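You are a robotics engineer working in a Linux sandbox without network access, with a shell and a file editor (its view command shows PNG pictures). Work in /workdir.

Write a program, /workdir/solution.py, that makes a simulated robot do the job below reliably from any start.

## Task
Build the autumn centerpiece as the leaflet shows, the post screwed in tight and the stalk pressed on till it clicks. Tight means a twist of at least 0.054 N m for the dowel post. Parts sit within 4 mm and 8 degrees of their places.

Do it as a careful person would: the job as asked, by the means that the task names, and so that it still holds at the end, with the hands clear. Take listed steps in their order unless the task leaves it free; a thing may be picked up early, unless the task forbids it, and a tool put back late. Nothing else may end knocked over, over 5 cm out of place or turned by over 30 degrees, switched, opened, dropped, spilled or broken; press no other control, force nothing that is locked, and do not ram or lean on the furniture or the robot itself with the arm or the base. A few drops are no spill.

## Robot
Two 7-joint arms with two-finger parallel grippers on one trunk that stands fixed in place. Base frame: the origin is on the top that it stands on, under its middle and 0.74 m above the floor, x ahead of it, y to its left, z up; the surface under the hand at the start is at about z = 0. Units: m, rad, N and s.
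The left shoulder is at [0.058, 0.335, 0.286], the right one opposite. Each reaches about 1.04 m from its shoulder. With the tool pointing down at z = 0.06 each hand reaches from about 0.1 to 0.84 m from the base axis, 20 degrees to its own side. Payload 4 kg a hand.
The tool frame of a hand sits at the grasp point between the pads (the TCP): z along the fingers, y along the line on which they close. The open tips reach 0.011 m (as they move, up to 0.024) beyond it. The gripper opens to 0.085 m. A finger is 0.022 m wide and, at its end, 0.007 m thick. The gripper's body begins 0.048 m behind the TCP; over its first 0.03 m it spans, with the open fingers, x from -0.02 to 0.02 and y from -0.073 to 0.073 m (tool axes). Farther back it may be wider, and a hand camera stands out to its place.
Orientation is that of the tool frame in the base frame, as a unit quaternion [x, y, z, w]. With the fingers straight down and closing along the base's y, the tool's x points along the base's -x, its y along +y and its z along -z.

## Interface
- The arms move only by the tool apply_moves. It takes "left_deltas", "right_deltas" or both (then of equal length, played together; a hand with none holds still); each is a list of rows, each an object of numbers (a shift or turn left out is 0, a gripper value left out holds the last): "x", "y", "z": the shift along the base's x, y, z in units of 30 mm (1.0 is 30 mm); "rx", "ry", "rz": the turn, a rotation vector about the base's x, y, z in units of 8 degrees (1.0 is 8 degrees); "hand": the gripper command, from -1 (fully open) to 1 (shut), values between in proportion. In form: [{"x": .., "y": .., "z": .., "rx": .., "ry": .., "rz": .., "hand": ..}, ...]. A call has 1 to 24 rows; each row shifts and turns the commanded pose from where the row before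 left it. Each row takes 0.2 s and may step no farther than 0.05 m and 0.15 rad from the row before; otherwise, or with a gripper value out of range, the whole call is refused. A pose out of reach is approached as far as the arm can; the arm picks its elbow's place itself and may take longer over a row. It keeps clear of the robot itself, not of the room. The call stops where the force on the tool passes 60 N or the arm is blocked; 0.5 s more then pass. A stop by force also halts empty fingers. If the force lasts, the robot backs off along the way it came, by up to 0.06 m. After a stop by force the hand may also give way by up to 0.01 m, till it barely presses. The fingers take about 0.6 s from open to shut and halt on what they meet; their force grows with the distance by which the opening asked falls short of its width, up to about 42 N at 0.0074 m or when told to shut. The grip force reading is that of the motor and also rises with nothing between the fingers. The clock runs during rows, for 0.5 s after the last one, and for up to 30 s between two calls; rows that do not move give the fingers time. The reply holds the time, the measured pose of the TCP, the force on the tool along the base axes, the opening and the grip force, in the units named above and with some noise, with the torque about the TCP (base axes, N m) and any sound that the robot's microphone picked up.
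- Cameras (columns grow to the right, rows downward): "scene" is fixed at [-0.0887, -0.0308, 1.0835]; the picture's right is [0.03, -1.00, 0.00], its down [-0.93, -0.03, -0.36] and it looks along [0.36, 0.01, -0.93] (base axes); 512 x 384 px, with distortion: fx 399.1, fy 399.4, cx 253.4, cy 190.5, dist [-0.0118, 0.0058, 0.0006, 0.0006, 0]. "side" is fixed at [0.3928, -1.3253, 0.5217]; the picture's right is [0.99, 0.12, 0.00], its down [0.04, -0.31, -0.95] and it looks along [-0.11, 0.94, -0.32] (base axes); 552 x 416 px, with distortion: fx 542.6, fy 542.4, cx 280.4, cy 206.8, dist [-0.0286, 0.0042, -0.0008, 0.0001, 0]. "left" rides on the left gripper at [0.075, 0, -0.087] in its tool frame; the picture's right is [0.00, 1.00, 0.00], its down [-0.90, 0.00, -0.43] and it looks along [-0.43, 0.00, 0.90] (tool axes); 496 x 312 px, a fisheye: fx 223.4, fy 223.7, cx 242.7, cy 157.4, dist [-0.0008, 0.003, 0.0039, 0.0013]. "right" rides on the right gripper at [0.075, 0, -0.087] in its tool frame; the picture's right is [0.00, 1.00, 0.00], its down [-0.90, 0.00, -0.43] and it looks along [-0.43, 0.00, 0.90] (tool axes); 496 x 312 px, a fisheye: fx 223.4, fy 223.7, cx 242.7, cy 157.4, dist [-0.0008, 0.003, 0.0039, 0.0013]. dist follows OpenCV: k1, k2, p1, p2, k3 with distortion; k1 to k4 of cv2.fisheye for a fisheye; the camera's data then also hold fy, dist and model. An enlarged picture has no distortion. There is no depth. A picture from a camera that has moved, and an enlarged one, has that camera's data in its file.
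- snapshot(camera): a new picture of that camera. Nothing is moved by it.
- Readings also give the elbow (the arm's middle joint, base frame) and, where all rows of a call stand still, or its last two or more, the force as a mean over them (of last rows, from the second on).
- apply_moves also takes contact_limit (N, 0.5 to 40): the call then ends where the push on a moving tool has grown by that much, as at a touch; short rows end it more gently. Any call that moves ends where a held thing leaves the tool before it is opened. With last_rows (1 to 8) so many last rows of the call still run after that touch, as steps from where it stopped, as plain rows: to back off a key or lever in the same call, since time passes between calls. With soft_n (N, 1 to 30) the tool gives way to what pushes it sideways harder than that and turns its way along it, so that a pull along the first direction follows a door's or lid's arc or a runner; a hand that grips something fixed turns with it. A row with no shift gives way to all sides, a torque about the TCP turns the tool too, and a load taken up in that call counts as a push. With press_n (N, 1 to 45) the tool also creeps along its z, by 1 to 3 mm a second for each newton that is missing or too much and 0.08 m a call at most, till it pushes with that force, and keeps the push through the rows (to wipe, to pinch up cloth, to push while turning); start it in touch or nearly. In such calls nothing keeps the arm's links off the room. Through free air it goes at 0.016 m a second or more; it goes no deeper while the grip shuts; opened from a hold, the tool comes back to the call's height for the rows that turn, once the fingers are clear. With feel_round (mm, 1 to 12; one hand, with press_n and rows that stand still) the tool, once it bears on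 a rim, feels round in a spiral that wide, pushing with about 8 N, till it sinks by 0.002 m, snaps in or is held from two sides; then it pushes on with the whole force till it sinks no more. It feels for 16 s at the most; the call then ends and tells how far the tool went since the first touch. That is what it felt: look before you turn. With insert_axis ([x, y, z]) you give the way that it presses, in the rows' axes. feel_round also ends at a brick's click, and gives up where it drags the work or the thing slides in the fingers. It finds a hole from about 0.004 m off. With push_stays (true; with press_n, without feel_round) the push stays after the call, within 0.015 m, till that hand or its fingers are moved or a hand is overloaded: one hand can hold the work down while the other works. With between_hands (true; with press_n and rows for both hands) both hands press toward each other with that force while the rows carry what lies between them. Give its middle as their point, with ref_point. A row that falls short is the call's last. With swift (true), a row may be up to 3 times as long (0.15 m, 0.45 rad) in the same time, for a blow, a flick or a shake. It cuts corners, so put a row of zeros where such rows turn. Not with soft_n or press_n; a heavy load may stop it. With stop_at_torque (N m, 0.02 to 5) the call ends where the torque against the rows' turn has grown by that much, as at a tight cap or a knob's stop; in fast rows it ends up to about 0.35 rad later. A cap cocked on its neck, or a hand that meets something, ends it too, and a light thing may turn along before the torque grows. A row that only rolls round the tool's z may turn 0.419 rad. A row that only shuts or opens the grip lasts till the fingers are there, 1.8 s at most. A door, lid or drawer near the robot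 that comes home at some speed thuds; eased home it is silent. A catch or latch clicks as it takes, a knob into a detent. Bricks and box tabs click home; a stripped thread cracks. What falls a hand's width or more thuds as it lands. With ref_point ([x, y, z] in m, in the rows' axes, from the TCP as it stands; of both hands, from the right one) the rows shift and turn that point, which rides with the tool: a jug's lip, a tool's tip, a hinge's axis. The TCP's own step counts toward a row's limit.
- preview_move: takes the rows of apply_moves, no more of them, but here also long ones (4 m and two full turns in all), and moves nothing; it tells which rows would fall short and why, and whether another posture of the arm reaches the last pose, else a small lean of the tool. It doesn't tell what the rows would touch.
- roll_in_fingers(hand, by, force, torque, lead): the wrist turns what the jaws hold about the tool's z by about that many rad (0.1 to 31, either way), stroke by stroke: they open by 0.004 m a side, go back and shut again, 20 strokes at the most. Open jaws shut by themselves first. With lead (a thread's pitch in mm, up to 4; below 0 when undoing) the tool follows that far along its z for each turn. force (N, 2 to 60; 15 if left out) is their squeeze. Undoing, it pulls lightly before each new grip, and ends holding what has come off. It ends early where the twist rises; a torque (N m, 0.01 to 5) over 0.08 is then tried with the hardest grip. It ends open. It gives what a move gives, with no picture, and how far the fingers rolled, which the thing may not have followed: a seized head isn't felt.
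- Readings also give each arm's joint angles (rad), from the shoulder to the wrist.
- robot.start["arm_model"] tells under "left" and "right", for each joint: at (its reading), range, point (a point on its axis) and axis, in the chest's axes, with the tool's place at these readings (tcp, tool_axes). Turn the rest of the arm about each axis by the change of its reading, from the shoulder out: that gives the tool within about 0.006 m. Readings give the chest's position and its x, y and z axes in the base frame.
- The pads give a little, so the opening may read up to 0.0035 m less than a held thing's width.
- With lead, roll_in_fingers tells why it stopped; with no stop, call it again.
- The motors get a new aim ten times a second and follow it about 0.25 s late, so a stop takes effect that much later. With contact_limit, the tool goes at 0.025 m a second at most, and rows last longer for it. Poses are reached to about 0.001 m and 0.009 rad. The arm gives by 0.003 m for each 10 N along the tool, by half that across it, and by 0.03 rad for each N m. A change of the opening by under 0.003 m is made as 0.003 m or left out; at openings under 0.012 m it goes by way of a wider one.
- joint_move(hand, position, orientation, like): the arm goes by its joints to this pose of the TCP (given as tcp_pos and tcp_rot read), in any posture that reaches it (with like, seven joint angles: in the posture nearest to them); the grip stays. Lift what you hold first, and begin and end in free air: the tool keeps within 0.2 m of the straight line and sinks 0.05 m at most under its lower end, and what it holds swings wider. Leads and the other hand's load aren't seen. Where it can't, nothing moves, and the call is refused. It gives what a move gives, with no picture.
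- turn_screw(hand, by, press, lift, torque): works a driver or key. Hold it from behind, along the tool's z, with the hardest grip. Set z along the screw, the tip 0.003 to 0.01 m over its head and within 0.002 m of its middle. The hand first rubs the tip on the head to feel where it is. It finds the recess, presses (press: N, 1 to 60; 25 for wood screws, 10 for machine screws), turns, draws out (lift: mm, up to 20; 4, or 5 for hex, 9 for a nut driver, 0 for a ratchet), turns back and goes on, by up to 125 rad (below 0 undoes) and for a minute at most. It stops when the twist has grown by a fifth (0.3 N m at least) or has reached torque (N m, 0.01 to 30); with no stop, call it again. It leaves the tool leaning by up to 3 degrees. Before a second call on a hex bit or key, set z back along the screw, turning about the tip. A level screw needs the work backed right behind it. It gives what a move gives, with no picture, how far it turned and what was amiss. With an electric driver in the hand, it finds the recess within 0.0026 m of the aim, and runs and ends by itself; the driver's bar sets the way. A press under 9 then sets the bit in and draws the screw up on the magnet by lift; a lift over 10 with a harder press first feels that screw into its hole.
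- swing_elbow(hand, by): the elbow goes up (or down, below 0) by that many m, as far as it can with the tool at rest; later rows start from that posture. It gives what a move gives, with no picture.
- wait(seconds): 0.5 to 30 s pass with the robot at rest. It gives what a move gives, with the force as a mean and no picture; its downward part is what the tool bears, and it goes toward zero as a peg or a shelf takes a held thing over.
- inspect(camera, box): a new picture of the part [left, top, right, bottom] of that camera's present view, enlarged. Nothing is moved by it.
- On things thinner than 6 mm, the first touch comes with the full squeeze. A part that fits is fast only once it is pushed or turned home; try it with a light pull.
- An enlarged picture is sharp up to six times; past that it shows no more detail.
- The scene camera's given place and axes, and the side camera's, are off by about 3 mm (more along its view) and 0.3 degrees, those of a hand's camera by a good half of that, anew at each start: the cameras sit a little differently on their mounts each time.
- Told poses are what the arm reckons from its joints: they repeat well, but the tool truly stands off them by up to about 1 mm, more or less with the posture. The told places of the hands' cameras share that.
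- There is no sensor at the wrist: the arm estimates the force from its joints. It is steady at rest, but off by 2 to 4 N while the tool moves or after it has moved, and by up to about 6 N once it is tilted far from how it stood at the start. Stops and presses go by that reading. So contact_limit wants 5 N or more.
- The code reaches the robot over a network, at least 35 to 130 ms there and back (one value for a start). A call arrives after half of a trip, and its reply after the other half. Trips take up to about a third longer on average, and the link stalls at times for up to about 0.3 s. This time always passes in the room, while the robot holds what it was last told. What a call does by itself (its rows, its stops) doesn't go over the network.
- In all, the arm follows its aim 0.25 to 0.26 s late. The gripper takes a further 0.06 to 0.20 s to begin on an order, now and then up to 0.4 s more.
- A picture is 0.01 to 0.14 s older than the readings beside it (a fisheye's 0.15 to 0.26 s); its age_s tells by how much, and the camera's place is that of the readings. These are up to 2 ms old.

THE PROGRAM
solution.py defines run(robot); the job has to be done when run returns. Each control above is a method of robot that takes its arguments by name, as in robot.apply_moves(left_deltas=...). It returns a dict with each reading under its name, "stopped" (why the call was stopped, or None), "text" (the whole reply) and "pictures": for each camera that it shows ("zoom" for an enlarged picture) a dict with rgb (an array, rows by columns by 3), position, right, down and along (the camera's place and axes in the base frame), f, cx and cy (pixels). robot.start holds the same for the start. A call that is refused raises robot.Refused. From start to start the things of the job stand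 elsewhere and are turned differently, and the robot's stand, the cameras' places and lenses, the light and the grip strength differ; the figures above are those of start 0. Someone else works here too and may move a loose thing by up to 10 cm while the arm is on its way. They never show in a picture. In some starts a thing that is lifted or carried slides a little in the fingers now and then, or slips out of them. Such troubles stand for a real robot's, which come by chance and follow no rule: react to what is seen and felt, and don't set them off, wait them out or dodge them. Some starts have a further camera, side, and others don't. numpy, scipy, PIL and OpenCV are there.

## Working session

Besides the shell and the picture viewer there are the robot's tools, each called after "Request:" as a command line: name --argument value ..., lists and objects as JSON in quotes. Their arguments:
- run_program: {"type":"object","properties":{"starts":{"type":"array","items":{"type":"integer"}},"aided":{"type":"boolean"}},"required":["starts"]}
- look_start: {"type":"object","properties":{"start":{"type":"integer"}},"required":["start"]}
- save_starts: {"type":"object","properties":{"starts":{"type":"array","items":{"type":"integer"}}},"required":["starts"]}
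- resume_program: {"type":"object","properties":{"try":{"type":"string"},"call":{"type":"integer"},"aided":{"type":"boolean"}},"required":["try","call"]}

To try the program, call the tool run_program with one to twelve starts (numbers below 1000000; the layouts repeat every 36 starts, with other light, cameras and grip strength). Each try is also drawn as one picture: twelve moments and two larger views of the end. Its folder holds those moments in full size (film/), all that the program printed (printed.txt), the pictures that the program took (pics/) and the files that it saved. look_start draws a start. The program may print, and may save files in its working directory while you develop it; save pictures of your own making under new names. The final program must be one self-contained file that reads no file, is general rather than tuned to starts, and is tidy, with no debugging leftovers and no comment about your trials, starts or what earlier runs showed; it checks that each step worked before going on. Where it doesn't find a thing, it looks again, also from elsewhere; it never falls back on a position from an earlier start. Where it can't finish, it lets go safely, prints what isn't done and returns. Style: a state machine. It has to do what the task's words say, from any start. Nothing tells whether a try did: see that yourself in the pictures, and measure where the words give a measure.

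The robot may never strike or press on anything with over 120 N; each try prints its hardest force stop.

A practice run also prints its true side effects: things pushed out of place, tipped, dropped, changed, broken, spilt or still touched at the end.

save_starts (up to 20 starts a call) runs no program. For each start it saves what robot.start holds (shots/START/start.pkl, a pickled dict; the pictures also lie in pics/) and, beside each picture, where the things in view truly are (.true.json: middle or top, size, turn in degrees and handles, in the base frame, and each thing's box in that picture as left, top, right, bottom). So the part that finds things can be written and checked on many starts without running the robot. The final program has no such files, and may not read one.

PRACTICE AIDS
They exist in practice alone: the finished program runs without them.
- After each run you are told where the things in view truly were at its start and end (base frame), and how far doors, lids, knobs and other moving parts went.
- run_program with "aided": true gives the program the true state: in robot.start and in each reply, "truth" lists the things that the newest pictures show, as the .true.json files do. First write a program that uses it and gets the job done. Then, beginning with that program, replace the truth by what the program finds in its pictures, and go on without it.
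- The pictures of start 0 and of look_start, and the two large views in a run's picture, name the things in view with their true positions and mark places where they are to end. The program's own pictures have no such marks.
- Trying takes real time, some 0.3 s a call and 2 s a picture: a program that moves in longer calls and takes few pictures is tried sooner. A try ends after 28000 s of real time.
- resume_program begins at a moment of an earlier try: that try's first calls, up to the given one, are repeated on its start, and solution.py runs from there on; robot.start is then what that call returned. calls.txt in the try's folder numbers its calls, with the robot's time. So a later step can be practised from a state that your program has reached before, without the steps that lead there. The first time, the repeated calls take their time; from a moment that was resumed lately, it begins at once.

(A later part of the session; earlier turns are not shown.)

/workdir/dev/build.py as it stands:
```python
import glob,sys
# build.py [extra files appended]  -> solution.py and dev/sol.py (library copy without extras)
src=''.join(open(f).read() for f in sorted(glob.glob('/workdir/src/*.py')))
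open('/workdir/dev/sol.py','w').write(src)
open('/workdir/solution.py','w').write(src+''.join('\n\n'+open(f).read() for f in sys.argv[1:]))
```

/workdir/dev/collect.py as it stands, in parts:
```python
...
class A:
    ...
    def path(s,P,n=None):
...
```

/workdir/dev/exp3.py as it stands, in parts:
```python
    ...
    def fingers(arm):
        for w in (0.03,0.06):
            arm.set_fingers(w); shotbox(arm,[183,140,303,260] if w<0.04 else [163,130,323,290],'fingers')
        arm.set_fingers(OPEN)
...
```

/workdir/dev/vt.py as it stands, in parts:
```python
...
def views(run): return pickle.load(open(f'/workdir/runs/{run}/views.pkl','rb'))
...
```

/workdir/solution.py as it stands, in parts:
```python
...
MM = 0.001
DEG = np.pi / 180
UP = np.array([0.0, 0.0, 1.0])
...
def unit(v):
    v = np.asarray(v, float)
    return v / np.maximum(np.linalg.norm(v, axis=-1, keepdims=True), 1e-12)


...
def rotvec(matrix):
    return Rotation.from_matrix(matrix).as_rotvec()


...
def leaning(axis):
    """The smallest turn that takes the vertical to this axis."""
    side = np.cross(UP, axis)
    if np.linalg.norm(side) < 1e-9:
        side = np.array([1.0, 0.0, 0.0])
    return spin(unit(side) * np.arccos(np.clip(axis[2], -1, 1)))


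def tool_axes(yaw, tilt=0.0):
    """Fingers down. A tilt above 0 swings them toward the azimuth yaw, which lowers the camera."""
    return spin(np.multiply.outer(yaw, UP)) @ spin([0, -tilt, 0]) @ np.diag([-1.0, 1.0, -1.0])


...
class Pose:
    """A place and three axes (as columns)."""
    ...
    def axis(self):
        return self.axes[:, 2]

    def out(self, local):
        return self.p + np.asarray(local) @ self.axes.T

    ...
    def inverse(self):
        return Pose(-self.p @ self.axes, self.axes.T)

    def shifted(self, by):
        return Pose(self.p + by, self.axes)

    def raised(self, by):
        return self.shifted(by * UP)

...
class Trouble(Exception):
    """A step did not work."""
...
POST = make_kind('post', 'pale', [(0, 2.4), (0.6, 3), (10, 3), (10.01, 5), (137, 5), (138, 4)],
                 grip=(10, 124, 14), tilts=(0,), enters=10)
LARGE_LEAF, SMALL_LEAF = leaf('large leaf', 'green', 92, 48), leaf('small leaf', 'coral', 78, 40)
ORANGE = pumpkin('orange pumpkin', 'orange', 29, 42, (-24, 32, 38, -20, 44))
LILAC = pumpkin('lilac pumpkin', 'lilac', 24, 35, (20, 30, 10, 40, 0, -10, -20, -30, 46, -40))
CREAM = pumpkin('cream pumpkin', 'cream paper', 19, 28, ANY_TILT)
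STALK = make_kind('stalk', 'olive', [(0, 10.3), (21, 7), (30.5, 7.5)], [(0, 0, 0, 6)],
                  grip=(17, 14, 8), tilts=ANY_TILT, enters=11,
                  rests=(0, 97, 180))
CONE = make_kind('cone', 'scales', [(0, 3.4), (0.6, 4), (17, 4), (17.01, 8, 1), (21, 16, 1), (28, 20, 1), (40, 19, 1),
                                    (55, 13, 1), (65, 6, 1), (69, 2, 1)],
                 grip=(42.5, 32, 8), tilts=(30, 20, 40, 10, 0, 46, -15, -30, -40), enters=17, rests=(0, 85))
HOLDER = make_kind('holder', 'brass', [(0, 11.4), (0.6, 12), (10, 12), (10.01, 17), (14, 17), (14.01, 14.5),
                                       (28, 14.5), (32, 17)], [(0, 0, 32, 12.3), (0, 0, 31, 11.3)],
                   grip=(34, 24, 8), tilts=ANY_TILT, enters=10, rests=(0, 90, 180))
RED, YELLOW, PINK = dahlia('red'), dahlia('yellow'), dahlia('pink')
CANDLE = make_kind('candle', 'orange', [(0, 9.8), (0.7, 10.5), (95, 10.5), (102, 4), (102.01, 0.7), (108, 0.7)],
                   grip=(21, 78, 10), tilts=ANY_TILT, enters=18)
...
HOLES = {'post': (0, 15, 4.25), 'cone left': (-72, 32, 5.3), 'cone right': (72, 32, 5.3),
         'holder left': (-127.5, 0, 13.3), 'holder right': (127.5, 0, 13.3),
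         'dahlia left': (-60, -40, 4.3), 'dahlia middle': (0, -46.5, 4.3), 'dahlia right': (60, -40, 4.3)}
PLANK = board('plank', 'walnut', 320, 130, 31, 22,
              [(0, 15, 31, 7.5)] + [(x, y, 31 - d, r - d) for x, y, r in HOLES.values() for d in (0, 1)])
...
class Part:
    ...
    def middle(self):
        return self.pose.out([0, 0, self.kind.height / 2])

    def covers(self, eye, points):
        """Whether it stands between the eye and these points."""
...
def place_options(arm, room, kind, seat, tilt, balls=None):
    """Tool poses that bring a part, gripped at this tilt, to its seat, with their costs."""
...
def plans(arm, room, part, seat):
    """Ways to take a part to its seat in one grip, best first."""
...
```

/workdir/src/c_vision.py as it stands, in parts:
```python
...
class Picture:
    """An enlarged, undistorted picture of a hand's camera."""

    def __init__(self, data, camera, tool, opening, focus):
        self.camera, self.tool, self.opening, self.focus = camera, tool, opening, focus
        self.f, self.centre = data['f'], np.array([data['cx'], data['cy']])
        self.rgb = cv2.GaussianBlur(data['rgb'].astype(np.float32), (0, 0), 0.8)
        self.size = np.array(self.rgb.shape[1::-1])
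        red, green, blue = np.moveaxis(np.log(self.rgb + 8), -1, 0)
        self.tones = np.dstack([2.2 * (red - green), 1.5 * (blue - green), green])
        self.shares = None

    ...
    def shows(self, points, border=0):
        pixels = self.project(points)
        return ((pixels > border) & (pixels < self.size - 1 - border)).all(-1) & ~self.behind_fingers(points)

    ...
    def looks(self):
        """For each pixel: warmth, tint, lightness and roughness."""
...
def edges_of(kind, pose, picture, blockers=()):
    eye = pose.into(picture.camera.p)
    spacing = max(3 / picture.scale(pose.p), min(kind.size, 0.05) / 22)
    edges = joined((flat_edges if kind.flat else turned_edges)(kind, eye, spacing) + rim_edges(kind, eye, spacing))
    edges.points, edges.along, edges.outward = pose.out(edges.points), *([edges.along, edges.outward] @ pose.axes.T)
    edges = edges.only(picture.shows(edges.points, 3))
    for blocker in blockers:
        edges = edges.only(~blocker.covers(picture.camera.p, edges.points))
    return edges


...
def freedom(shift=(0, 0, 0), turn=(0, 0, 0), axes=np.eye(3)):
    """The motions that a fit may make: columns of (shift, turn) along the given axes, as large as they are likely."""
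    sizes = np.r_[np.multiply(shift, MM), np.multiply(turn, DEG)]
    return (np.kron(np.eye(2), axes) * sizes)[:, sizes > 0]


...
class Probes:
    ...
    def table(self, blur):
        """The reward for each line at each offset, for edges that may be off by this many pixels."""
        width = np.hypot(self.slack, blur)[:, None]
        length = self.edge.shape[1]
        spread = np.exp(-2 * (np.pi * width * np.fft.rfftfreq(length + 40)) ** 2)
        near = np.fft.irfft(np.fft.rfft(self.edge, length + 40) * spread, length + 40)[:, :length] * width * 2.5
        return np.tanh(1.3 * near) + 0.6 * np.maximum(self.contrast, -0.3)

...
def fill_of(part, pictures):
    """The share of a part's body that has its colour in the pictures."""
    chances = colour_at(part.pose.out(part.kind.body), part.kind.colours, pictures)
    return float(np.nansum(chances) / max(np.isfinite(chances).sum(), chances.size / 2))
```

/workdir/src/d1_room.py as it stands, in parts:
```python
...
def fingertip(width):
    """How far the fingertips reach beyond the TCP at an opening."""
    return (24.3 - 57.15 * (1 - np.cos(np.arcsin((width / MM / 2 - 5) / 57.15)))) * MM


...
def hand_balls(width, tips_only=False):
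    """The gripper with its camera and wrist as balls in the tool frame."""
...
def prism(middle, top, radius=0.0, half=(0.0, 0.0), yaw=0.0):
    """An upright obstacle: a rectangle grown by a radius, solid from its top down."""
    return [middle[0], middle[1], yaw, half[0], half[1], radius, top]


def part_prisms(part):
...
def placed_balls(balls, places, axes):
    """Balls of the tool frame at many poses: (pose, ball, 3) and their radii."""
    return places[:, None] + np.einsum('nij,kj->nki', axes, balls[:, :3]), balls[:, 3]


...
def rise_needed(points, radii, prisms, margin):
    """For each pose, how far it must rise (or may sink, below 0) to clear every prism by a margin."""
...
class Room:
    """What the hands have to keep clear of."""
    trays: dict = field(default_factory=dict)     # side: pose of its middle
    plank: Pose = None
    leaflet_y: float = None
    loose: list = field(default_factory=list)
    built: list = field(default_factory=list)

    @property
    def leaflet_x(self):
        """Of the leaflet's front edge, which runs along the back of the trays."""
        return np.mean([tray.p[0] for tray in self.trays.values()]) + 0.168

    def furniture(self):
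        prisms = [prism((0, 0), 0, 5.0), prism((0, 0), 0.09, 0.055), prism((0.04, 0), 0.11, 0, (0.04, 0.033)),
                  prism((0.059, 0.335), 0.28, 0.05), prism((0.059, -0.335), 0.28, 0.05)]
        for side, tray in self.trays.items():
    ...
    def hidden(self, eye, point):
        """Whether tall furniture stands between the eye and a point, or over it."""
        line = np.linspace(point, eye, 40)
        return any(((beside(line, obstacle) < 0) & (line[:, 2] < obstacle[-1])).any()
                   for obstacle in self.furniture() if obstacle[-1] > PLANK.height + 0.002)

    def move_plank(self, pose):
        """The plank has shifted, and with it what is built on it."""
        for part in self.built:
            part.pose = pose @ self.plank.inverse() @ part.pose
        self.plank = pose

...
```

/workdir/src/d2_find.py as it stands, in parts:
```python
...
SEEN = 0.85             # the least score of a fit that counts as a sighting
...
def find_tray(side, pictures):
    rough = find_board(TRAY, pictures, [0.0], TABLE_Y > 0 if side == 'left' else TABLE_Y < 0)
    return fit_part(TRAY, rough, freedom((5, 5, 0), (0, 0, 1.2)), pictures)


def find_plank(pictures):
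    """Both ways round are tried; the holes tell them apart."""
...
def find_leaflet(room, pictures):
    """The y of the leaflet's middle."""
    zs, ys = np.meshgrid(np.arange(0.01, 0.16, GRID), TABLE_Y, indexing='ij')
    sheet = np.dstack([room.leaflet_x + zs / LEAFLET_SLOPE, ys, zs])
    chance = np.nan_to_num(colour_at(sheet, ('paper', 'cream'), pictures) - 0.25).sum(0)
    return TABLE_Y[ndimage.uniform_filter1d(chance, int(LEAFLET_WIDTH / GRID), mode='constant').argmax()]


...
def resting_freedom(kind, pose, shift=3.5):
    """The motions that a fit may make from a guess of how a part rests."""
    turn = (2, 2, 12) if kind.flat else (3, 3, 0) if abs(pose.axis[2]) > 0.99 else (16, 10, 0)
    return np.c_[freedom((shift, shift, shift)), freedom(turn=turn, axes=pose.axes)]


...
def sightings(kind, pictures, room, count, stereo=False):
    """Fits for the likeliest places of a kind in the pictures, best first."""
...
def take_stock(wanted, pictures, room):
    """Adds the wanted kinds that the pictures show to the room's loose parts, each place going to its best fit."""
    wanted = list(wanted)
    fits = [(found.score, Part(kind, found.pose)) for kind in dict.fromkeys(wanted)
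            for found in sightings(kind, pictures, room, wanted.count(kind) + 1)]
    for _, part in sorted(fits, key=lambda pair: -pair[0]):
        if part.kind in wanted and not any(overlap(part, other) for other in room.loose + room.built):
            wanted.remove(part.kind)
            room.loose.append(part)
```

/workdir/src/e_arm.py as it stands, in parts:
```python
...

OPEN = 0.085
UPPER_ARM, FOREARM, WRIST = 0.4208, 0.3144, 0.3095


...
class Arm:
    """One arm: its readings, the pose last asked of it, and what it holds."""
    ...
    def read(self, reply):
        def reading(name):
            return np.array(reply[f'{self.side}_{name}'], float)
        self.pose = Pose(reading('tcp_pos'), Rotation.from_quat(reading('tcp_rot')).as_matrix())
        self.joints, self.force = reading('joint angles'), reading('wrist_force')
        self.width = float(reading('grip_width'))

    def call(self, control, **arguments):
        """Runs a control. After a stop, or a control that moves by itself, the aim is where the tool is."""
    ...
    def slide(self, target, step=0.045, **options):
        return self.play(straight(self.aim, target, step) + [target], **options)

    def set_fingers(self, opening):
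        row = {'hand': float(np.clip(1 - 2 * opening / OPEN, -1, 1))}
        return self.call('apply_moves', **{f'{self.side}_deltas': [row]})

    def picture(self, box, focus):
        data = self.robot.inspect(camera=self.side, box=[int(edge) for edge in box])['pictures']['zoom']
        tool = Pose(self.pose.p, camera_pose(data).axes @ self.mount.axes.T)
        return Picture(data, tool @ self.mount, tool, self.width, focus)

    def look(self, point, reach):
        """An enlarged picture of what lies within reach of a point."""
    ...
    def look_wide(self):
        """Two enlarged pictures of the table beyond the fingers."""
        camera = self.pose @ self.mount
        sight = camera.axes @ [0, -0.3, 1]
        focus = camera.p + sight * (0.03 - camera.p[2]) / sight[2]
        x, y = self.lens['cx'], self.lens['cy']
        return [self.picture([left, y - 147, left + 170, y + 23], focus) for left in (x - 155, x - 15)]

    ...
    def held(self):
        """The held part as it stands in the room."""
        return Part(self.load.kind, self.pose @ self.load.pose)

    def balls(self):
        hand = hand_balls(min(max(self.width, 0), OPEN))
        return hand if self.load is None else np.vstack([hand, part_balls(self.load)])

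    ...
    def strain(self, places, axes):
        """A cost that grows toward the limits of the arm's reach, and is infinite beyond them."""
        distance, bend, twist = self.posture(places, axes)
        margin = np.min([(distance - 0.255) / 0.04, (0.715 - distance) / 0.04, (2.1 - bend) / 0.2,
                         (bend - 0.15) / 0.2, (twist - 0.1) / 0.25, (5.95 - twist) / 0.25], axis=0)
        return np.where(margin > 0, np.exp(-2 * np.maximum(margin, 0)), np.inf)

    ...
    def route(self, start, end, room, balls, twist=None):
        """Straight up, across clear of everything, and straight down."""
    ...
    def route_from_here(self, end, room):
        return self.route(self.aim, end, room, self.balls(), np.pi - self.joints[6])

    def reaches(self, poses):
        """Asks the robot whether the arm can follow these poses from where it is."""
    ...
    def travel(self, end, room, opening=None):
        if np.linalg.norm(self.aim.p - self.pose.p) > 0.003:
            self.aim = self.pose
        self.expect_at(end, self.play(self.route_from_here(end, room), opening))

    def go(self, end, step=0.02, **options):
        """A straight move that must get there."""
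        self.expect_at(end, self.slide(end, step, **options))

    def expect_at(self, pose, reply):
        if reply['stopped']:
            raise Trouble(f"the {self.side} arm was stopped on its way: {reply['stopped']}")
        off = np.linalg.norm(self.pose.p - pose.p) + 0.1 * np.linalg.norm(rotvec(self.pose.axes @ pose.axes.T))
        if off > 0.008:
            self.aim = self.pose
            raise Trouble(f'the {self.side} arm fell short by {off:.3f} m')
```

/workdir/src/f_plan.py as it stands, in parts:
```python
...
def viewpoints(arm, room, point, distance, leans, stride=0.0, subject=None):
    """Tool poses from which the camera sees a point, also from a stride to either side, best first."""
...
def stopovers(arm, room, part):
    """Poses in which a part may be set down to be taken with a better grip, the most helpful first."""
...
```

```bash
cd /workdir && python3 - <<'E'
s=open('src/c_vision.py').read()
s=s.replace('''    def __init__(self, data, camera, tool, opening, focus):
        self.camera, self.tool, self.opening, self.focus = camera, tool, opening, focus
''','''    def __init__(self, data, camera, tool, opening, focus, load=None):
        self.camera, self.tool, self.opening, self.focus, self.load = camera, tool, opening, focus, load
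''')
s=s.replace("    for blocker in blockers:\n","    for blocker in [*blockers, picture.load] if picture.load and picture.load.kind is not kind else blockers:\n")
open('src/c_vision.py','w').write(s)
s=open('src/e_arm.py').read()
s=s.replace("return Picture(data, tool @ self.mount, tool, self.width, focus)","return Picture(data, tool @ self.mount, tool, self.width, focus, self.load and self.held())")
s=s.replace('''    def expect_at(self, pose, reply):''','''    def dock(self, target, gap, tip=(0, 0, 0)):
        """Comes to a gap above the target. Returns the aim that makes up for the arm's miss at a point of the tool."""
        self.go(target.raised(gap), contact_limit=TOUCH)
        return target.shifted(target.raised(gap).out(tip) - self.pose.out(tip))

    def clear_of(self, room, pose, margin=0.015):
        """The pose, raised as far as needed for the hand and its load to be above everything."""
        obstacles = room.obstacles()
        points, radii = placed_balls(self.balls(), pose.p[None], pose.axes[None])
        return pose.raised(max(rise_needed(points, radii, obstacles[obstacles[:, -1] < 0.27], margin)[0], 0))

    def expect_at(self, pose, reply):''')
s=s.replace("OPEN = 0.085\n","OPEN = 0.085\nTOUCH, PUSH = 8, 13      # N: what ends a move that should be free, and one that seats a part\n")
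open('src/e_arm.py','w').write(s)
s=open('src/d2_find.py').read()
s=s.replace("for other in room.loose + room.built):\n            wanted","for other in room.loose + room.built + room.mirages):\n            wanted")
s=s.replace("for other in room.loose + room.built + room.mirages)","for other in known)").replace("        if part.kind in wanted and not any(","        known = room.loose + room.built + [other for other in room.mirages if other.kind is part.kind]\n        if part.kind in wanted and not any(")
open('src/d2_find.py','w').write(s)
s=open('src/d1_room.py').read()
s=s.replace("    built: list = field(default_factory=list)\n","    built: list = field(default_factory=list)\n    mirages: list = field(default_factory=list)   # sightings that a closer look did not bear out\n")
open('src/d1_room.py','w').write(s)
E
cat > src/g_job.py <<'E'


# ---------------------------------------------------------------- the job

@dataclass
class Step:
    kind: Kind
    hole: str
    foot: float     # the height of its foot when it sits
    guide: Kind     # what it goes into or onto

    @property
    def name(self):
        return f'{self.kind.name} at {self.hole}'

    @property
    def mouth(self):
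        """The height of its foot when it begins to enter."""
        return {PLANK: 0.031, POST: 0.159, HOLDER: 0.053}[self.guide]

    def seat(self, room):
        return room.plank @ Pose([HOLES[self.hole][0] * MM, HOLES[self.hole][1] * MM, self.foot])


STEPS = [Step(kind, hole, foot * MM, guide) for kind, hole, foot, guide in (
    (POST, 'post', 21, PLANK), (LARGE_LEAF, 'post', 31, POST), (ORANGE, 'post', 36, POST),
    (SMALL_LEAF, 'post', 78, POST), (LILAC, 'post', 83, POST), (CREAM, 'post', 118, POST), (STALK, 'post', 146, POST),
    (CONE, 'cone left', 14, PLANK), (CONE, 'cone right', 14, PLANK),
    (HOLDER, 'holder left', 21, PLANK), (HOLDER, 'holder right', 21, PLANK),
    (YELLOW, 'dahlia middle', 15, PLANK), (RED, 'dahlia left', 15, PLANK), (PINK, 'dahlia right', 15, PLANK),
    (CANDLE, 'holder left', 35, HOLDER), (CANDLE, 'holder right', 35, HOLDER))]
TRIES = 10                       # troubles that one step may run into
ALL_TILTS = np.array([0, 20, -20, 45, -45, 60, -60, 75, -75, 90, -90, 120, -120, 135, -135]) * DEG
NUDGES = np.array([(0, 0), (0, 0), (1.6, 0), (-1.6, 0), (0, 1.6), (0, -1.6), (3.2, 0), (-3.2, 0)]) * MM
STRIDE = 0.045                   # to either side, between two looks at one thing


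class Builder:
    """The state machine. Each state is a method that does its part and returns the next state."""

    def __init__(self, robot):
        self.robot, self.room = robot, Room()
        self.left, self.right = Arm(robot, 'left'), Arm(robot, 'right')
        self.left.other, self.right.other = self.right, self.left
        self.arm = self.right
        self.todo, self.troubles = list(STEPS), 0
        self.part = None             # the loose part that is next
        self.last_seen = None        # the point from which it went missing
        self.views = []              # close pictures of it, later of where it is to go
        self.pick = self.place = None
        self.stopover = None         # where it is to be set down first, if anywhere

    def run(self):
        state = self.calibrate
        while state is not None and self.troubles < 2 * TRIES:
            try:
                state = state()
            except (Trouble, self.robot.Refused) as trouble:
                print(f'{state.__name__}: {trouble}')
                self.troubles += 1
                state = self.recover
        for step in self.todo:
            print(f'not done: {step.name}')

    @property
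    def step(self):
        return self.todo[0]

    @property
    def seat(self):
        return self.stopover or self.step.seat(self.room)

    # ------------------------------------------------------------ states that find things

    def calibrate(self):
        for arm in (self.left, self.right):
            arm.calibrate()
        return self.survey

    def survey(self):
        """Finds the trays, the plank, the leaflet and the parts from high above."""
        room, pictures = self.room, []
        for arm, y in ((self.right, -0.33), (self.left, 0.03), (self.left, 0.24), (self.right, -0.12)):
            pictures += self.look_down(arm, y)
        for arm, beyond, covered in ((self.left, 0.09, 0.34), (self.right, -0.17, 0.38)):
            y = find_tray(arm.side, pictures).pose.p[1] + beyond
            if abs(y) > covered:
                pictures += self.look_down(arm, y)
        trays, plank = {side: find_tray(side, pictures) for side in ('left', 'right')}, find_plank(pictures)
        if min(found.score for found in (plank, *trays.values())) < SEEN:
            raise Trouble('the plank or a tray was not found')
        room.trays, room.plank = {side: found.pose for side, found in trays.items()}, plank.pose
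        room.leaflet_y = find_leaflet(room, pictures)
        take_stock(self.missing(), pictures, room)
        self.park(self.left)
        return self.choose

    def choose(self):
        """Picks the part for the next step; of two alike, the one on the side of its hole."""
        if not self.todo:
            return self.finish
        candidates = [part for part in self.room.loose if part.kind is self.step.kind]
        if not candidates:
            return self.search
        if self.part not in candidates:
            sides = [step.seat(self.room).p[1] for step in self.todo if step.kind is self.step.kind]
            self.part = max(candidates, key=lambda part: (sides[0] - np.mean(sides)) * part.middle[1])
        return self.locate

    def search(self):
        """Looks for a missing part from one place after another."""
        start = self.step.seat(self.room).p if self.last_seen is None else self.last_seen
        points = [np.array([x, y, 0.02]) for x in (0.1, 0.3, 0.5) for y in np.arange(-0.65, 0.5, 0.22)]
        for point in sorted([np.r_[start[:2], 0.02]] + points, key=lambda point: np.linalg.norm((point - start)[:2])):
            viewpoint = self.viewpoint(point, 0.36, np.roll([0, 15, 30], -self.troubles) * DEG)
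            if viewpoint is not None:
                self.arm.travel(viewpoint, self.room, OPEN)
                self.keep_track(self.arm.look(point, 0.25))
                if any(part.kind is self.step.kind for part in self.room.loose):
                    return self.choose
        self.room.mirages.clear()
        raise Trouble(f'the {self.step.kind.name} is nowhere to be seen')

    def locate(self):
        """Takes the part's exact pose from two close looks."""
        room, part, kind = self.room, self.part, self.part.kind
        point = part.pose.out(kind.bulk)
        viewpoint = self.viewpoint(point, 0.18 + kind.size, np.array([30, 15, 42, 0]) * DEG, STRIDE, part)
        if viewpoint is None:
            raise Trouble(f'no arm can look at the {kind.name}')
        self.views = []
        for side in (1, -1):
            self.arm.travel(viewpoint.shifted(side * STRIDE * viewpoint.axes[:, 1]), room, OPEN)
            self.views.append(self.arm.look(point, kind.size + 0.018))
        fits = [found for found in sightings(kind, self.views, room, 2, stereo=True)
                if np.linalg.norm(found.pose.out(kind.bulk) - point) < 0.04
                and all(fill_of(Part(kind, found.pose), [view]) > 0.3 for view in self.views)]
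        if fits:
            part.pose = fits[0].pose
        else:
            room.loose.remove(part)
            room.mirages.append(part)
            self.last_seen = point
        self.keep_track(self.arm.look(point, 0.2))
        if part not in room.loose:
            raise Trouble(f'the {kind.name} is not where it was')
        return self.plan

    def plan(self):
        """Chooses an arm and a grip that bring the part to its seat, or else to where a better grip is to be had."""
        self.stopover = None
        for limit in (12, np.inf):
            if self.adopt(self.seat, self.part.kind.tilts, limit):
                return self.grasp
            for stopover in stopovers(self.arm, self.room, self.part):
                onward = (plans(arm, self.room, Part(self.part.kind, stopover), self.seat, self.part.kind.tilts)
                          for arm in (self.arm, self.arm.other))
                promising = limit == np.inf or any(ways and ways[0].cost < limit for ways in onward)
                if promising and self.adopt(stopover, ALL_TILTS, limit):
                    self.stopover = stopover
                    return self.grasp
        raise Trouble(f'no grip on the {self.part.kind.name} was found')

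    # ------------------------------------------------------------ states that move parts

    def grasp(self):
        arm, part, kind, pick = self.arm, self.part, self.part.kind, self.pick.pose
        away = unit(UP - pick.axes[:, 1] * pick.axes[2, 1])
        height = max(prism[-1] for prism in part_prisms(part)) - pick.out(hand_balls(OPEN)[:, :3])[:, 2].min()
        arm.travel(pick.shifted(max(height + 0.015, 0.03) * away), self.room, self.pick.opening)
        view = arm.look(part.middle, kind.size + 0.012)
        now = fit_part(kind, part.pose, freedom((3, 3, 0.7)), [view])
        if now.score < SEEN or np.linalg.norm(now.pose.p - part.pose.p) > 0.004:
            raise Trouble(f'the {kind.name} has moved')
        pose = fit_part(kind, part.pose, 0.3 * resting_freedom(kind, part.pose), self.views + [view]).pose
        pick, part.pose = pick.shifted(pose.out(kind.grip_at * UP) - part.pose.out(kind.grip_at * UP)), pose
        arm.go(pick.shifted(0.014 * away), contact_limit=TOUCH)
        arm.go(pick.shifted(pick.p + 0.014 * away - arm.pose.p), contact_limit=TOUCH)
        arm.set_fingers(0)
        if not self.has_width_of(kind):
            arm.set_fingers(self.pick.opening)
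            raise Trouble(f'the fingers missed the {kind.name}')
        inside = arm.pose.inverse() @ part.pose
        arm.load = Part(kind, inside.shifted([0, -inside.out(kind.grip_at * UP)[1], 0]))
        self.room.loose.remove(part)
        arm.go(arm.aim.raised(0.035), 0.01)
        self.see_load()
        return self.carry

    def carry(self):
        """Brings the part over its place and, on the way, takes two looks at what it is to enter."""
        arm, room = self.arm, self.room
        self.choose_place()
        if self.stopover is not None:
            arm.travel(arm.clear_of(room, self.place.pose.raised(0.02)), room)
            self.see_load()
            return self.set_down
        self.views, entry = [], self.entry()
        for side in (1, -1):
            aside = arm.clear_of(room, entry.shifted(side * STRIDE * entry.axes[:, 1]).raised(0.02))
            if np.isfinite(arm.strain(aside.p, aside.axes)) and arm.reaches(arm.route_from_here(aside, room)):
                arm.travel(aside, room)
                self.views.append(arm.look(self.mouth(), 0.07))
        if not self.views:
            arm.travel(arm.clear_of(room, entry.raised(0.05)), room)
            self.views.append(arm.look(self.mouth(), 0.07))
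        self.see_guide(4)
        self.see_load()
        self.choose_place()
        arm.travel(arm.clear_of(room, self.entry().raised(0.014), 0.003), room)
        arm.go(self.entry().raised(0.014), contact_limit=TOUCH)
        return self.insert

    def insert(self):
        """Feels for the hole; where the part lands on the rim it looks again and tries a little to one side."""
        arm, step = self.arm, self.step
        for along, across in NUDGES:
            self.views.append(self.see_load())
            self.see_guide(1.5)
            entry = self.entry()
            sideways = unit(entry.axes[:, 1] * [1, 1, 0])
            entry = arm.dock(entry.shifted(across * sideways + along * np.cross(UP, sideways)), 0.004, arm.load.pose.p)
            arm.slide(entry.raised(-0.009), 0.003, contact_limit=PUSH)
            if step.mouth - arm.held().pose.p[2] > 0.0035:
                return self.lower
            arm.go(self.entry().raised(0.01))
        raise Trouble(f'the {step.kind.name} does not go in')

    def lower(self):
        """Guides the part down till it sits."""
        arm, step = self.arm, self.step
        level = step.foot + self.place.drop
        beyond = 0.005 if step.kind.enters else 0.0
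        arm.slide(arm.aim.raised(level - beyond - arm.held().pose.p[2]), 0.005, contact_limit=PUSH)
        if step.kind is STALK:
            return self.press
        if arm.held().pose.p[2] - level > 0.0055:
            raise Trouble(f'the {step.kind.name} sticks on its way down')
        return self.screw if step.kind is POST else self.release

    def screw(self):
        """Turns the post in till the twist holds twice in a row."""
        arm, stops = self.arm, 0
        for _ in range(8):
            reply = arm.call('roll_in_fingers', hand=arm.side, by=20 if stops == 0 else 2, force=15 if stops == 0 else 25,
                             torque=0.07 if stops == 0 else 0.08, lead=1.0)
            stops = stops + 1 if 'twist' in (reply['stopped'] or '') else 0
            if stops == 2:
                return self.release
        raise Trouble('the post does not get tight')

    def press(self):
        """Presses the stalk on till it clicks."""
        arm = self.arm
        for force in (18, 25, 35):
            reply = arm.slide(arm.aim.raised(-0.02), 0.002, contact_limit=force)
            if 'click' in reply['text']:
                return self.release
            arm.go(arm.pose.raised(0.003))
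        raise Trouble('the stalk does not click')

    def release(self):
        arm, step = self.arm, self.step
        part = Part(step.kind, step.seat(self.room))
        self.let_go(part)
        self.room.built.append(part)
        return self.check

    def check(self):
        """Looks whether the part sits where it should."""
        step, part = self.step, self.room.built[-1]
        view = self.arm.look(part.middle, step.kind.size + 0.015)
        found = fit_part(step.kind, part.pose, freedom((1, 1, 3)), [view], blockers=self.blockers(part))
        if found.score < SEEN or np.linalg.norm(found.pose.p - part.pose.p) > 0.005:
            print(f'check: {step.name} {found.score:.2f} {(found.pose.p - part.pose.p) * 1000}')
        self.todo.pop(0)
        self.troubles, self.last_seen = 0, None
        return self.choose

    def set_down(self):
        """Stands or lays the part on its stopover."""
        arm = self.arm
        self.choose_place()
        reply = arm.slide(self.place.pose.raised(-0.004), 0.004, contact_limit=TOUCH)
        if not reply['stopped'] and self.place.drop == 0:
            arm.slide(arm.aim.raised(-0.004), 0.002, contact_limit=TOUCH)
        self.part = arm.held()
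        self.let_go(self.part)
        self.room.loose.append(self.part)
        self.stopover = None
        return self.choose if self.troubles <= TRIES else self.finish

    def recover(self):
        """Gets the hand clear after a trouble, and takes up the step again or gives up."""
        arm, room = self.arm, self.room
        arm.call('wait', seconds=1.0)
        if arm.load is not None and not self.has_width_of(arm.load.kind):
            self.last_seen, arm.load = arm.pose.p, None
        arm.slide(arm.clear_of(room, arm.pose), 0.015)
        if room.plank is None:
            return self.survey if self.troubles <= TRIES else None
        if self.troubles <= TRIES:
            return self.choose if arm.load is None else self.carry
        if arm.load is not None:
            self.stopover = self.resting_place()
            return self.carry
        return self.finish

    def finish(self):
        for arm in (self.arm, self.arm.other):
            self.park(arm)

    # ------------------------------------------------------------ what the states share

    def missing(self):
        """The kinds still to be built that are neither known to lie somewhere nor in the hand."""
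        kinds = [step.kind for step in self.todo]
        for part in self.room.loose + [self.arm.load] * (self.arm.load is not None):
            if part.kind in kinds:
                kinds.remove(part.kind)
        return kinds

    def keep_track(self, picture):
        """Forgets loose parts that are gone from where the picture shows their places, and looks for missing ones."""
        room, eye = self.room, picture.camera.p
        for part in list(room.loose):
            body = part.pose.out(part.kind.body)
            covered = any(other.covers(eye, body).any() for other in room.loose + room.built if other is not part)
            if picture.shows(body).all() and not covered and not room.hidden(eye, part.middle):
                if fill_of(part, [picture]) < 0.15:
                    room.loose.remove(part)
        take_stock(self.missing(), [picture], room)

    def look_down(self, arm, y):
        axes = tool_axes(arm.sign * 90 * DEG, -9 * DEG)
        x = 0.31 - 0.03 * (self.troubles % 3)
        arm.travel(Pose([x, y, 0.47] - axes @ arm.mount.p, axes), self.room)
        return arm.look_wide()

    def park(self, arm):
        """Out to the arm's own side, high above the table."""
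        y = self.room.trays[arm.side].p[1] + 0.15 * arm.sign
        pose = Pose([0.33, y, 0.27], tool_axes(arm.sign * 90 * DEG))
        if np.linalg.norm(arm.pose.p - pose.p) > 0.01:
            arm.travel(pose, self.room)

    def use(self, arm):
        if arm is not self.arm:
            self.park(self.arm)
            self.arm = arm

    def viewpoint(self, point, distance, leans, stride=0.0, subject=None):
        """A pose from which to look at a point, for the arm on that side if it can."""
        on_left = point[1] > np.mean([tray.p[1] for tray in self.room.trays.values()])
        for arm in (self.left, self.right) if on_left else (self.right, self.left):
            for pose in viewpoints(arm, self.room, point, distance, leans, stride, subject):
                self.use(arm)
                first, second = (pose.shifted(side * stride * pose.axes[:, 1]) for side in (1, -1))
                if arm.reaches(arm.route_from_here(first, self.room) + [second]):
                    return pose
        return None

    def adopt(self, seat, tilts, limit):
        """Takes the best plan within a cost that an arm can follow, if there is one."""
        for arm in (self.arm, self.arm.other):
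            ways = [way for way in plans(arm, self.room, self.part, seat, tilts) if way.cost < limit]
            for way in ways[:3] + ways[3::4][:8]:
                self.use(arm)
                there = arm.route_from_here(way.pick.pose, self.room)
                onward = arm.route(way.pick.pose, way.place.pose, self.room, arm.balls())
                if arm.reaches(there) and arm.reaches(there + onward):
                    self.pick, self.place = way.pick, way.place
                    return True
        return False

    def choose_place(self):
        """Chooses how to hold the hand at the seat for the way the part now lies in it."""
        arm, room, former = self.arm, self.room, self.place.pose
        options = place_options(arm, room, arm.load.kind, arm.load.pose.inverse(), self.seat)
        options.sort(key=lambda option: option.cost + 3 * np.linalg.norm(rotvec(option.pose.axes @ former.axes.T)))
        for option in options[:3] + options[3::5][:6]:
            if arm.reaches(arm.route_from_here(option.pose, room)):
                self.place = option
                return
        raise Trouble(f'the {arm.load.kind.name} cannot be brought to its place in this grip')

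    def resting_place(self):
        arm = self.arm
        for pose in stopovers(arm, self.room, arm.held()):
            if place_options(arm, self.room, arm.load.kind, arm.load.pose.inverse(), pose):
                return pose
        raise Trouble(f'there is no place to set the {arm.load.kind.name} down')

    def mouth(self):
        return np.r_[self.seat.p[:2], self.step.mouth]

    def entry(self):
        """The tool's pose at which the held part stands upright with its foot at the mouth."""
        load = self.arm.load.pose
        axes = leaning(self.place.pose.axes @ load.axis).T @ self.place.pose.axes
        return Pose(self.mouth() - axes @ load.p, axes)

    def has_width_of(self, kind):
        return abs(self.arm.width - kind.width) < 0.0065

    def blockers(self, subject):
        return [part for part in self.room.built + [Part(PLANK, self.room.plank)] if part.kind is not subject.kind]

    def see_load(self):
        """Looks how the part lies in the fingers. Returns the picture."""
        arm, kind = self.arm, self.arm.load.kind
        view = arm.look(arm.held().middle, kind.size + 0.02)
        guess, pivot = view.tool @ arm.load.pose, view.tool.out([0, 0, fingertip(kind.width) - kind.grip_depth])
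        best = None
        for scale in (1, 4, 10):
            motions = np.c_[freedom((0.8 * scale, 0.5, 0.8 * scale), axes=view.tool.axes),
                            freedom(turn=np.multiply((1.5, 1.5, 1.5 * kind.flat), scale), axes=guess.axes)]
            found = fit_part(kind, guess, motions, [view], pivot, effort=1.5)
            if best is None or found.support > best.support + 0.06:
                best = found
        if best.score < SEEN:
            raise Trouble(f'the {kind.name} is not seen in the fingers')
        arm.load.pose = view.tool.inverse() @ best.pose
        return view

    def see_guide(self, doubt):
        """Finds what the part is to enter in the close pictures, and moves the plank's pose along with it."""
        room, kind, mouth = self.room, self.step.guide, self.mouth()
        if kind is PLANK:
            guide = Part(PLANK, room.plank)
        else:
            guide = min((part for part in room.built if part.kind is kind), key=lambda part: np.linalg.norm(part.middle - mouth))
        motions = freedom((doubt, doubt, 0.8), (0, 0, 0.25 * doubt * kind.flat))
        found = fit_part(kind, guide.pose, motions, self.views[:2] + self.views[2:][-1:], mouth, self.blockers(guide), 1.5)
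        if found.support < 0.5:
            raise Trouble(f'the {kind.name} is not where it was')
        moved = found.pose @ guide.pose.inverse() @ room.plank
        room.move_plank(Pose([*moved.p[:2], 0], moved.axes))

    def let_go(self, part):
        """Opens and lifts the fingers straight off the part."""
        arm = self.arm
        arm.set_fingers(min(max(arm.width, 2 * part.kind.radius * (not part.kind.flat)) + 0.008, OPEN))
        arm.load = None
        lowest = arm.pose.out(hand_balls(OPEN)[:, :3])[:, 2].min()
        top = max([prism[-1] for prism in part_prisms(part)] + [self.step.mouth])
        arm.go(arm.aim.raised(max(top + 0.015 - lowest, 0.03)), 0.015)


def run(robot):
    Builder(robot).run()
E
cat > dev/spy.py <<'E'
# practice-only recording: pictures, truth, fits, calls
import pickle,time,traceback,builtins
NAMES={'dowel post':POST,'large wooden leaf':LARGE_LEAF,'small wooden leaf':SMALL_LEAF,'orange wooden pumpkin':ORANGE,'lilac wooden pumpkin':LILAC,'cream wooden pumpkin':CREAM,'pegged pine cone':CONE,'candle holder':HOLDER,'red silk dahlia':RED,'yellow silk dahlia':YELLOW,'pink silk dahlia':PINK,'dinner candle':CANDLE,'centerpiece plank':PLANK}
np.set_printoptions(precision=1,suppress=True,linewidth=220,floatmode='fixed')
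class Spy: log=None; clock=0; B=None; state=''; n=0; truth=None; out=None; calls=0; t0=time.time(); depth=0
def log(*a):
    Spy.log=Spy.log or open('log.txt','w'); builtins.print('%5.0f'%Spy.clock,*a,file=Spy.log,flush=True)
def print(*a): log('!!!',*a); builtins.print(*a)
def keep(rec):
    Spy.out=Spy.out or open('rec.pkl','wb'); pickle.dump(rec,Spy.out); Spy.out.flush()
def pp(p): return (p.p,p.axes)
class Tap:
    def __init__(s,robot): s._r=robot; s.start=robot.start; s.Refused=robot.Refused
    def __getattr__(s,name):
        def f(**k):
            r=getattr(s._r,name)(**k); Spy.calls+=1; Spy.clock=r.get('clock',Spy.clock) or Spy.clock
            if r.get('truth') is not None: Spy.truth=r['truth']
            if name=='inspect': Spy.raw=r['pictures']['zoom']
            extra=[l for l in r['text'].split('\n') if l.strip() and not l.startswith(('clock','left_','right_','chest','stopped')) and 'joints allow' not in l] if name not in('inspect','preview_move') else []
            if name=='preview_move' and 'fall short' in r['text']: log('    preview:',r['text'][:150].replace('\n',' '))
            elif r['stopped'] and name!='preview_move' or extra:
                a=Spy.B.arm.side; log('   ',name,'#%d'%Spy.calls,(r['stopped'] or '').split(';')[0].replace('the force on the tool changed by as much as was asked','touch')[:110],'|'.join(extra)[:160],'F',np.array(r[a+'_wrist_force']),'z %.1f'%(r[a+'_tcp_pos'][2]*1000))
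            return r
        return f
_picture=Arm.picture
def picture(s,box,focus):
    P=_picture(s,box,focus); P.n=Spy.n; P.truth=Spy.truth; Spy.n+=1; B=Spy.B
    keep(dict(type='pic',n=P.n,state=Spy.state,step=B.step.name if B.todo else '',side=s.side,png=cv2.imencode('.png',Spy.raw['rgb'])[1],pic={k:Spy.raw[k] for k in('f','cx','cy')},camera=pp(P.camera),tool=pp(P.tool),width=P.opening,focus=focus,truth=Spy.truth,load=P.load and (P.load.kind.name,pp(P.load.pose)),built=[(p.kind.name,pp(p.pose)) for p in B.room.built],plank=B.room.plank and pp(B.room.plank),trays={k:pp(t) for k,t in B.room.trays.items()},leaflet=B.room.leaflet_y))
    return P
Arm.picture=picture
def vs_truth(kind,pose,T):
    m=Part(kind,pose).middle; c=[t for t in T or [] if NAMES.get(t['name']) is kind]
    if not c: return 'at %s tilt %.0f'%(m*1000,np.degrees(np.arccos(pose.axis[2])))
    t=min(c,key=lambda t:np.linalg.norm(m-t['centre']))
    return 'err %s tilt %.0f/%d'%((m-t['centre'])*1000,np.degrees(np.arccos(np.clip(pose.axis[2],-1,1))),t['tilt'])
_fit_part=fit_part; FITS=[]
def fit_part(kind,pose,motions,pictures,*a,**k):
    f=_fit_part(kind,pose,motions,pictures,*a,**k); FITS.append((kind,f,pictures)); return f
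def note(tag,kind,pose):
    c=[x for x in FITS if x[0] is kind]; k,f,P=min(c[::-1],key=lambda x:np.linalg.norm(x[1].pose.p-pose.p))
    keep(dict(type='fit',tag=tag,kind=kind.name,pose=pp(f.pose),pics=[p.n for p in P],support=f.support,fill=f.fill,state=Spy.state))
    log('   ',tag,kind.name,'pics',[p.n for p in P],'%.2f+%.2f'%(f.support,f.fill),vs_truth(kind,f.pose,P[-1].truth)); FITS.clear()
def spy(name,after=None,is_state=True):
    old=getattr(Builder,name)
    def f(s,*a):
        if is_state:
            Spy.state=name
            if name=='choose' and s.todo: log('==',s.step.name,'#%d'%Spy.calls,'real %.0f'%(time.time()-Spy.t0))
            elif name in('search','recover','set_down','press','screw'): log('  ',name,'#%d'%Spy.calls)
        before=s.arm.load and s.arm.load.pose; r=old(s,*a)
        if after: after(s,before)
        return r
    f.__name__=name; setattr(Builder,name,f)
def after_survey(s,_):
    for p in s.room.loose:
        c=[x for x in FITS if x[1].pose is p.pose][0]; log('    survey',p.kind.name,'%.2f'%c[1].score,vs_truth(p.kind,p.pose,[t for P in c[2] for t in P.truth or []]))
    log('    missing',[k.name for k in s.missing()]); FITS.clear()
def after_load(s,before):
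    now=s.arm.load.pose; note('load d%s %.1fdeg'%((now.p-before.p)*1000,np.degrees(np.arccos(min(1,now.axis@before.axis)))),s.arm.load.kind,s.arm.held().pose)
def after_guide(s,_): note('guide',s.step.guide,FITS[-1][1].pose)
def after_plan(s,_):
    g=s.part.pose.inverse()@s.pick.pose; log('    plan',s.arm.side,'stopover' if s.stopover else '','tilt %.0f'%np.degrees(np.arctan2(-g.axes[2,0],-g.axes[2,2])),'cost %.1f+%.1f open %.0f drop %.0f'%(s.pick.cost,s.place.cost,s.pick.opening*1000,s.place.drop*1000),'#%d'%Spy.calls)
def after_depth(s,_):
    if s.arm.load: log('    %s foot z %.1f'%(Spy.state,s.arm.held().pose.p[2]*1000),'F',s.arm.force,'w %.1f'%(s.arm.width*1000),'#%d'%Spy.calls)
for n in('calibrate','choose','search','grasp','carry','screw','press','release','set_down','recover','finish'): spy(n)
spy('survey',after_survey); spy('locate',lambda s,_:note('locate',s.part.kind,s.part.pose)); spy('plan',after_plan)
spy('insert',after_depth); spy('lower',after_depth); spy('check',lambda s,_:note('check',FITS[-1][0],FITS[-1][1].pose))
spy('see_load',after_load,False); spy('see_guide',after_guide,False)
def run(robot):
    Spy.B=Builder(Tap(robot))
    try: Spy.B.run()
    except Exception: log(traceback.format_exc()); raise
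    log('END',len(Spy.B.todo),'real %.0f'%(time.time()-Spy.t0))
E
python3 dev/build.py dev/spy.py && python3 -c "
import sys; sys.path.insert(0,'/workdir'); import solution" && python3 -m pyflakes solution.py 2>/dev/null | head
```

```text
(no output)
```

Request:
run_program --starts '[3]' --aided true

```text
start 3: the program ran to its end; ended at 366 s after 230 calls; force stops 0; side effects: none; picture: runs/016_start3/film.png
truly, at the start (base frame, m): centerpiece plank middle [0.305, -0.094, 0.016], turned 4.0 degrees; large wooden leaf middle [0.345, 0.191, 0.021], turned -90.0 degrees; orange wooden pumpkin middle [0.258, 0.16, 0.03], turned -90.0 degrees; small wooden leaf middle [0.347, -0.321, 0.021], turned -90.0 degrees; lilac wooden pumpkin middle [0.227, -0.298, 0.027], turned 27.0 degrees; cream wooden pumpkin middle [0.377, 0.076, 0.014], turned -75.0 degrees; candle holder middle [0.086, 0.132, 0.016], turned -153.0 degrees; dinner candle middle [0.445, 0.302, 0.063], turned -90.0 degrees; pegged pine cone middle [0.381, 0.305, 0.044], turned -27.0 degrees; candle holder middle [0.396, -0.465, 0.025], turned -16.0 degrees; dinner candle middle [0.445, -0.43, 0.063], turned -90.0 degrees; pegged pine cone middle [0.435, -0.299, 0.044], turned -12.0 degrees; red silk dahlia middle [0.255, 0.302, 0.04], turned -90.0 degrees; yellow silk dahlia middle [0.113, -0.424, 0.031], turned -71.0 degrees; pink silk dahlia middle [0.241, -0.486, 0.04], turned 100.0 degrees; dowel post middle [0.445, 0.23, 0.078], turned -90.0 degrees
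truly, at the end (base frame, m): centerpiece plank middle [0.305, -0.094, 0.016], turned 4.0 degrees; large wooden leaf middle [0.305, -0.08, 0.034], turned -175.0 degrees; orange wooden pumpkin middle [0.315, 0.178, 0.034], turned -134.0 degrees; small wooden leaf middle [0.347, -0.321, 0.021], turned -90.0 degrees; lilac wooden pumpkin middle [0.227, -0.298, 0.027], turned 27.0 degrees; cream wooden pumpkin middle [0.377, 0.076, 0.014], turned -75.0 degrees; candle holder middle [0.086, 0.132, 0.016], turned -153.0 degrees; dinner candle middle [0.445, 0.302, 0.063], turned -90.0 degrees; pegged pine cone middle [0.381, 0.305, 0.044], turned -27.0 degrees; candle holder middle [0.396, -0.465, 0.025], turned -16.0 degrees; dinner candle middle [0.445, -0.43, 0.063], turned -90.0 degrees; pegged pine cone middle [0.435, -0.299, 0.044], turned -12.0 degrees; red silk dahlia middle [0.255, 0.302, 0.04], turned -90.0 degrees; yellow silk dahlia middle [0.113, -0.424, 0.031], turned -71.0 degrees; pink silk dahlia middle [0.241, -0.486, 0.04], turned 100.0 degrees; dowel post middle [0.304, -0.079, 0.09], turned -131.0 degrees
grasp: the post has moved
carry: the post is not where it was
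carry: the post is not where it was
carry: the post is not where it was
carry: the post is not where it was
carry: the post is not where it was
carry: the post is not where it was
carry: the post is not where it was
carry: the post is not where it was
carry: the post is not where it was
carry: the post is not where it was
carry: the post is not where it was
not done: orange pumpkin at post
not done: small leaf at post
not done: lilac pumpkin at post
not done: cream pumpkin at post
not done: stalk at post
not done: cone at cone left
not done: cone at cone right
not done: holder at holder left
not done: holder at holder right
not done: yellow dahlia at dahlia middle
not done: red dahlia at dahlia left
not done: pink dahlia at dahlia right
not done: candle at holder left
not done: candle at holder right
```

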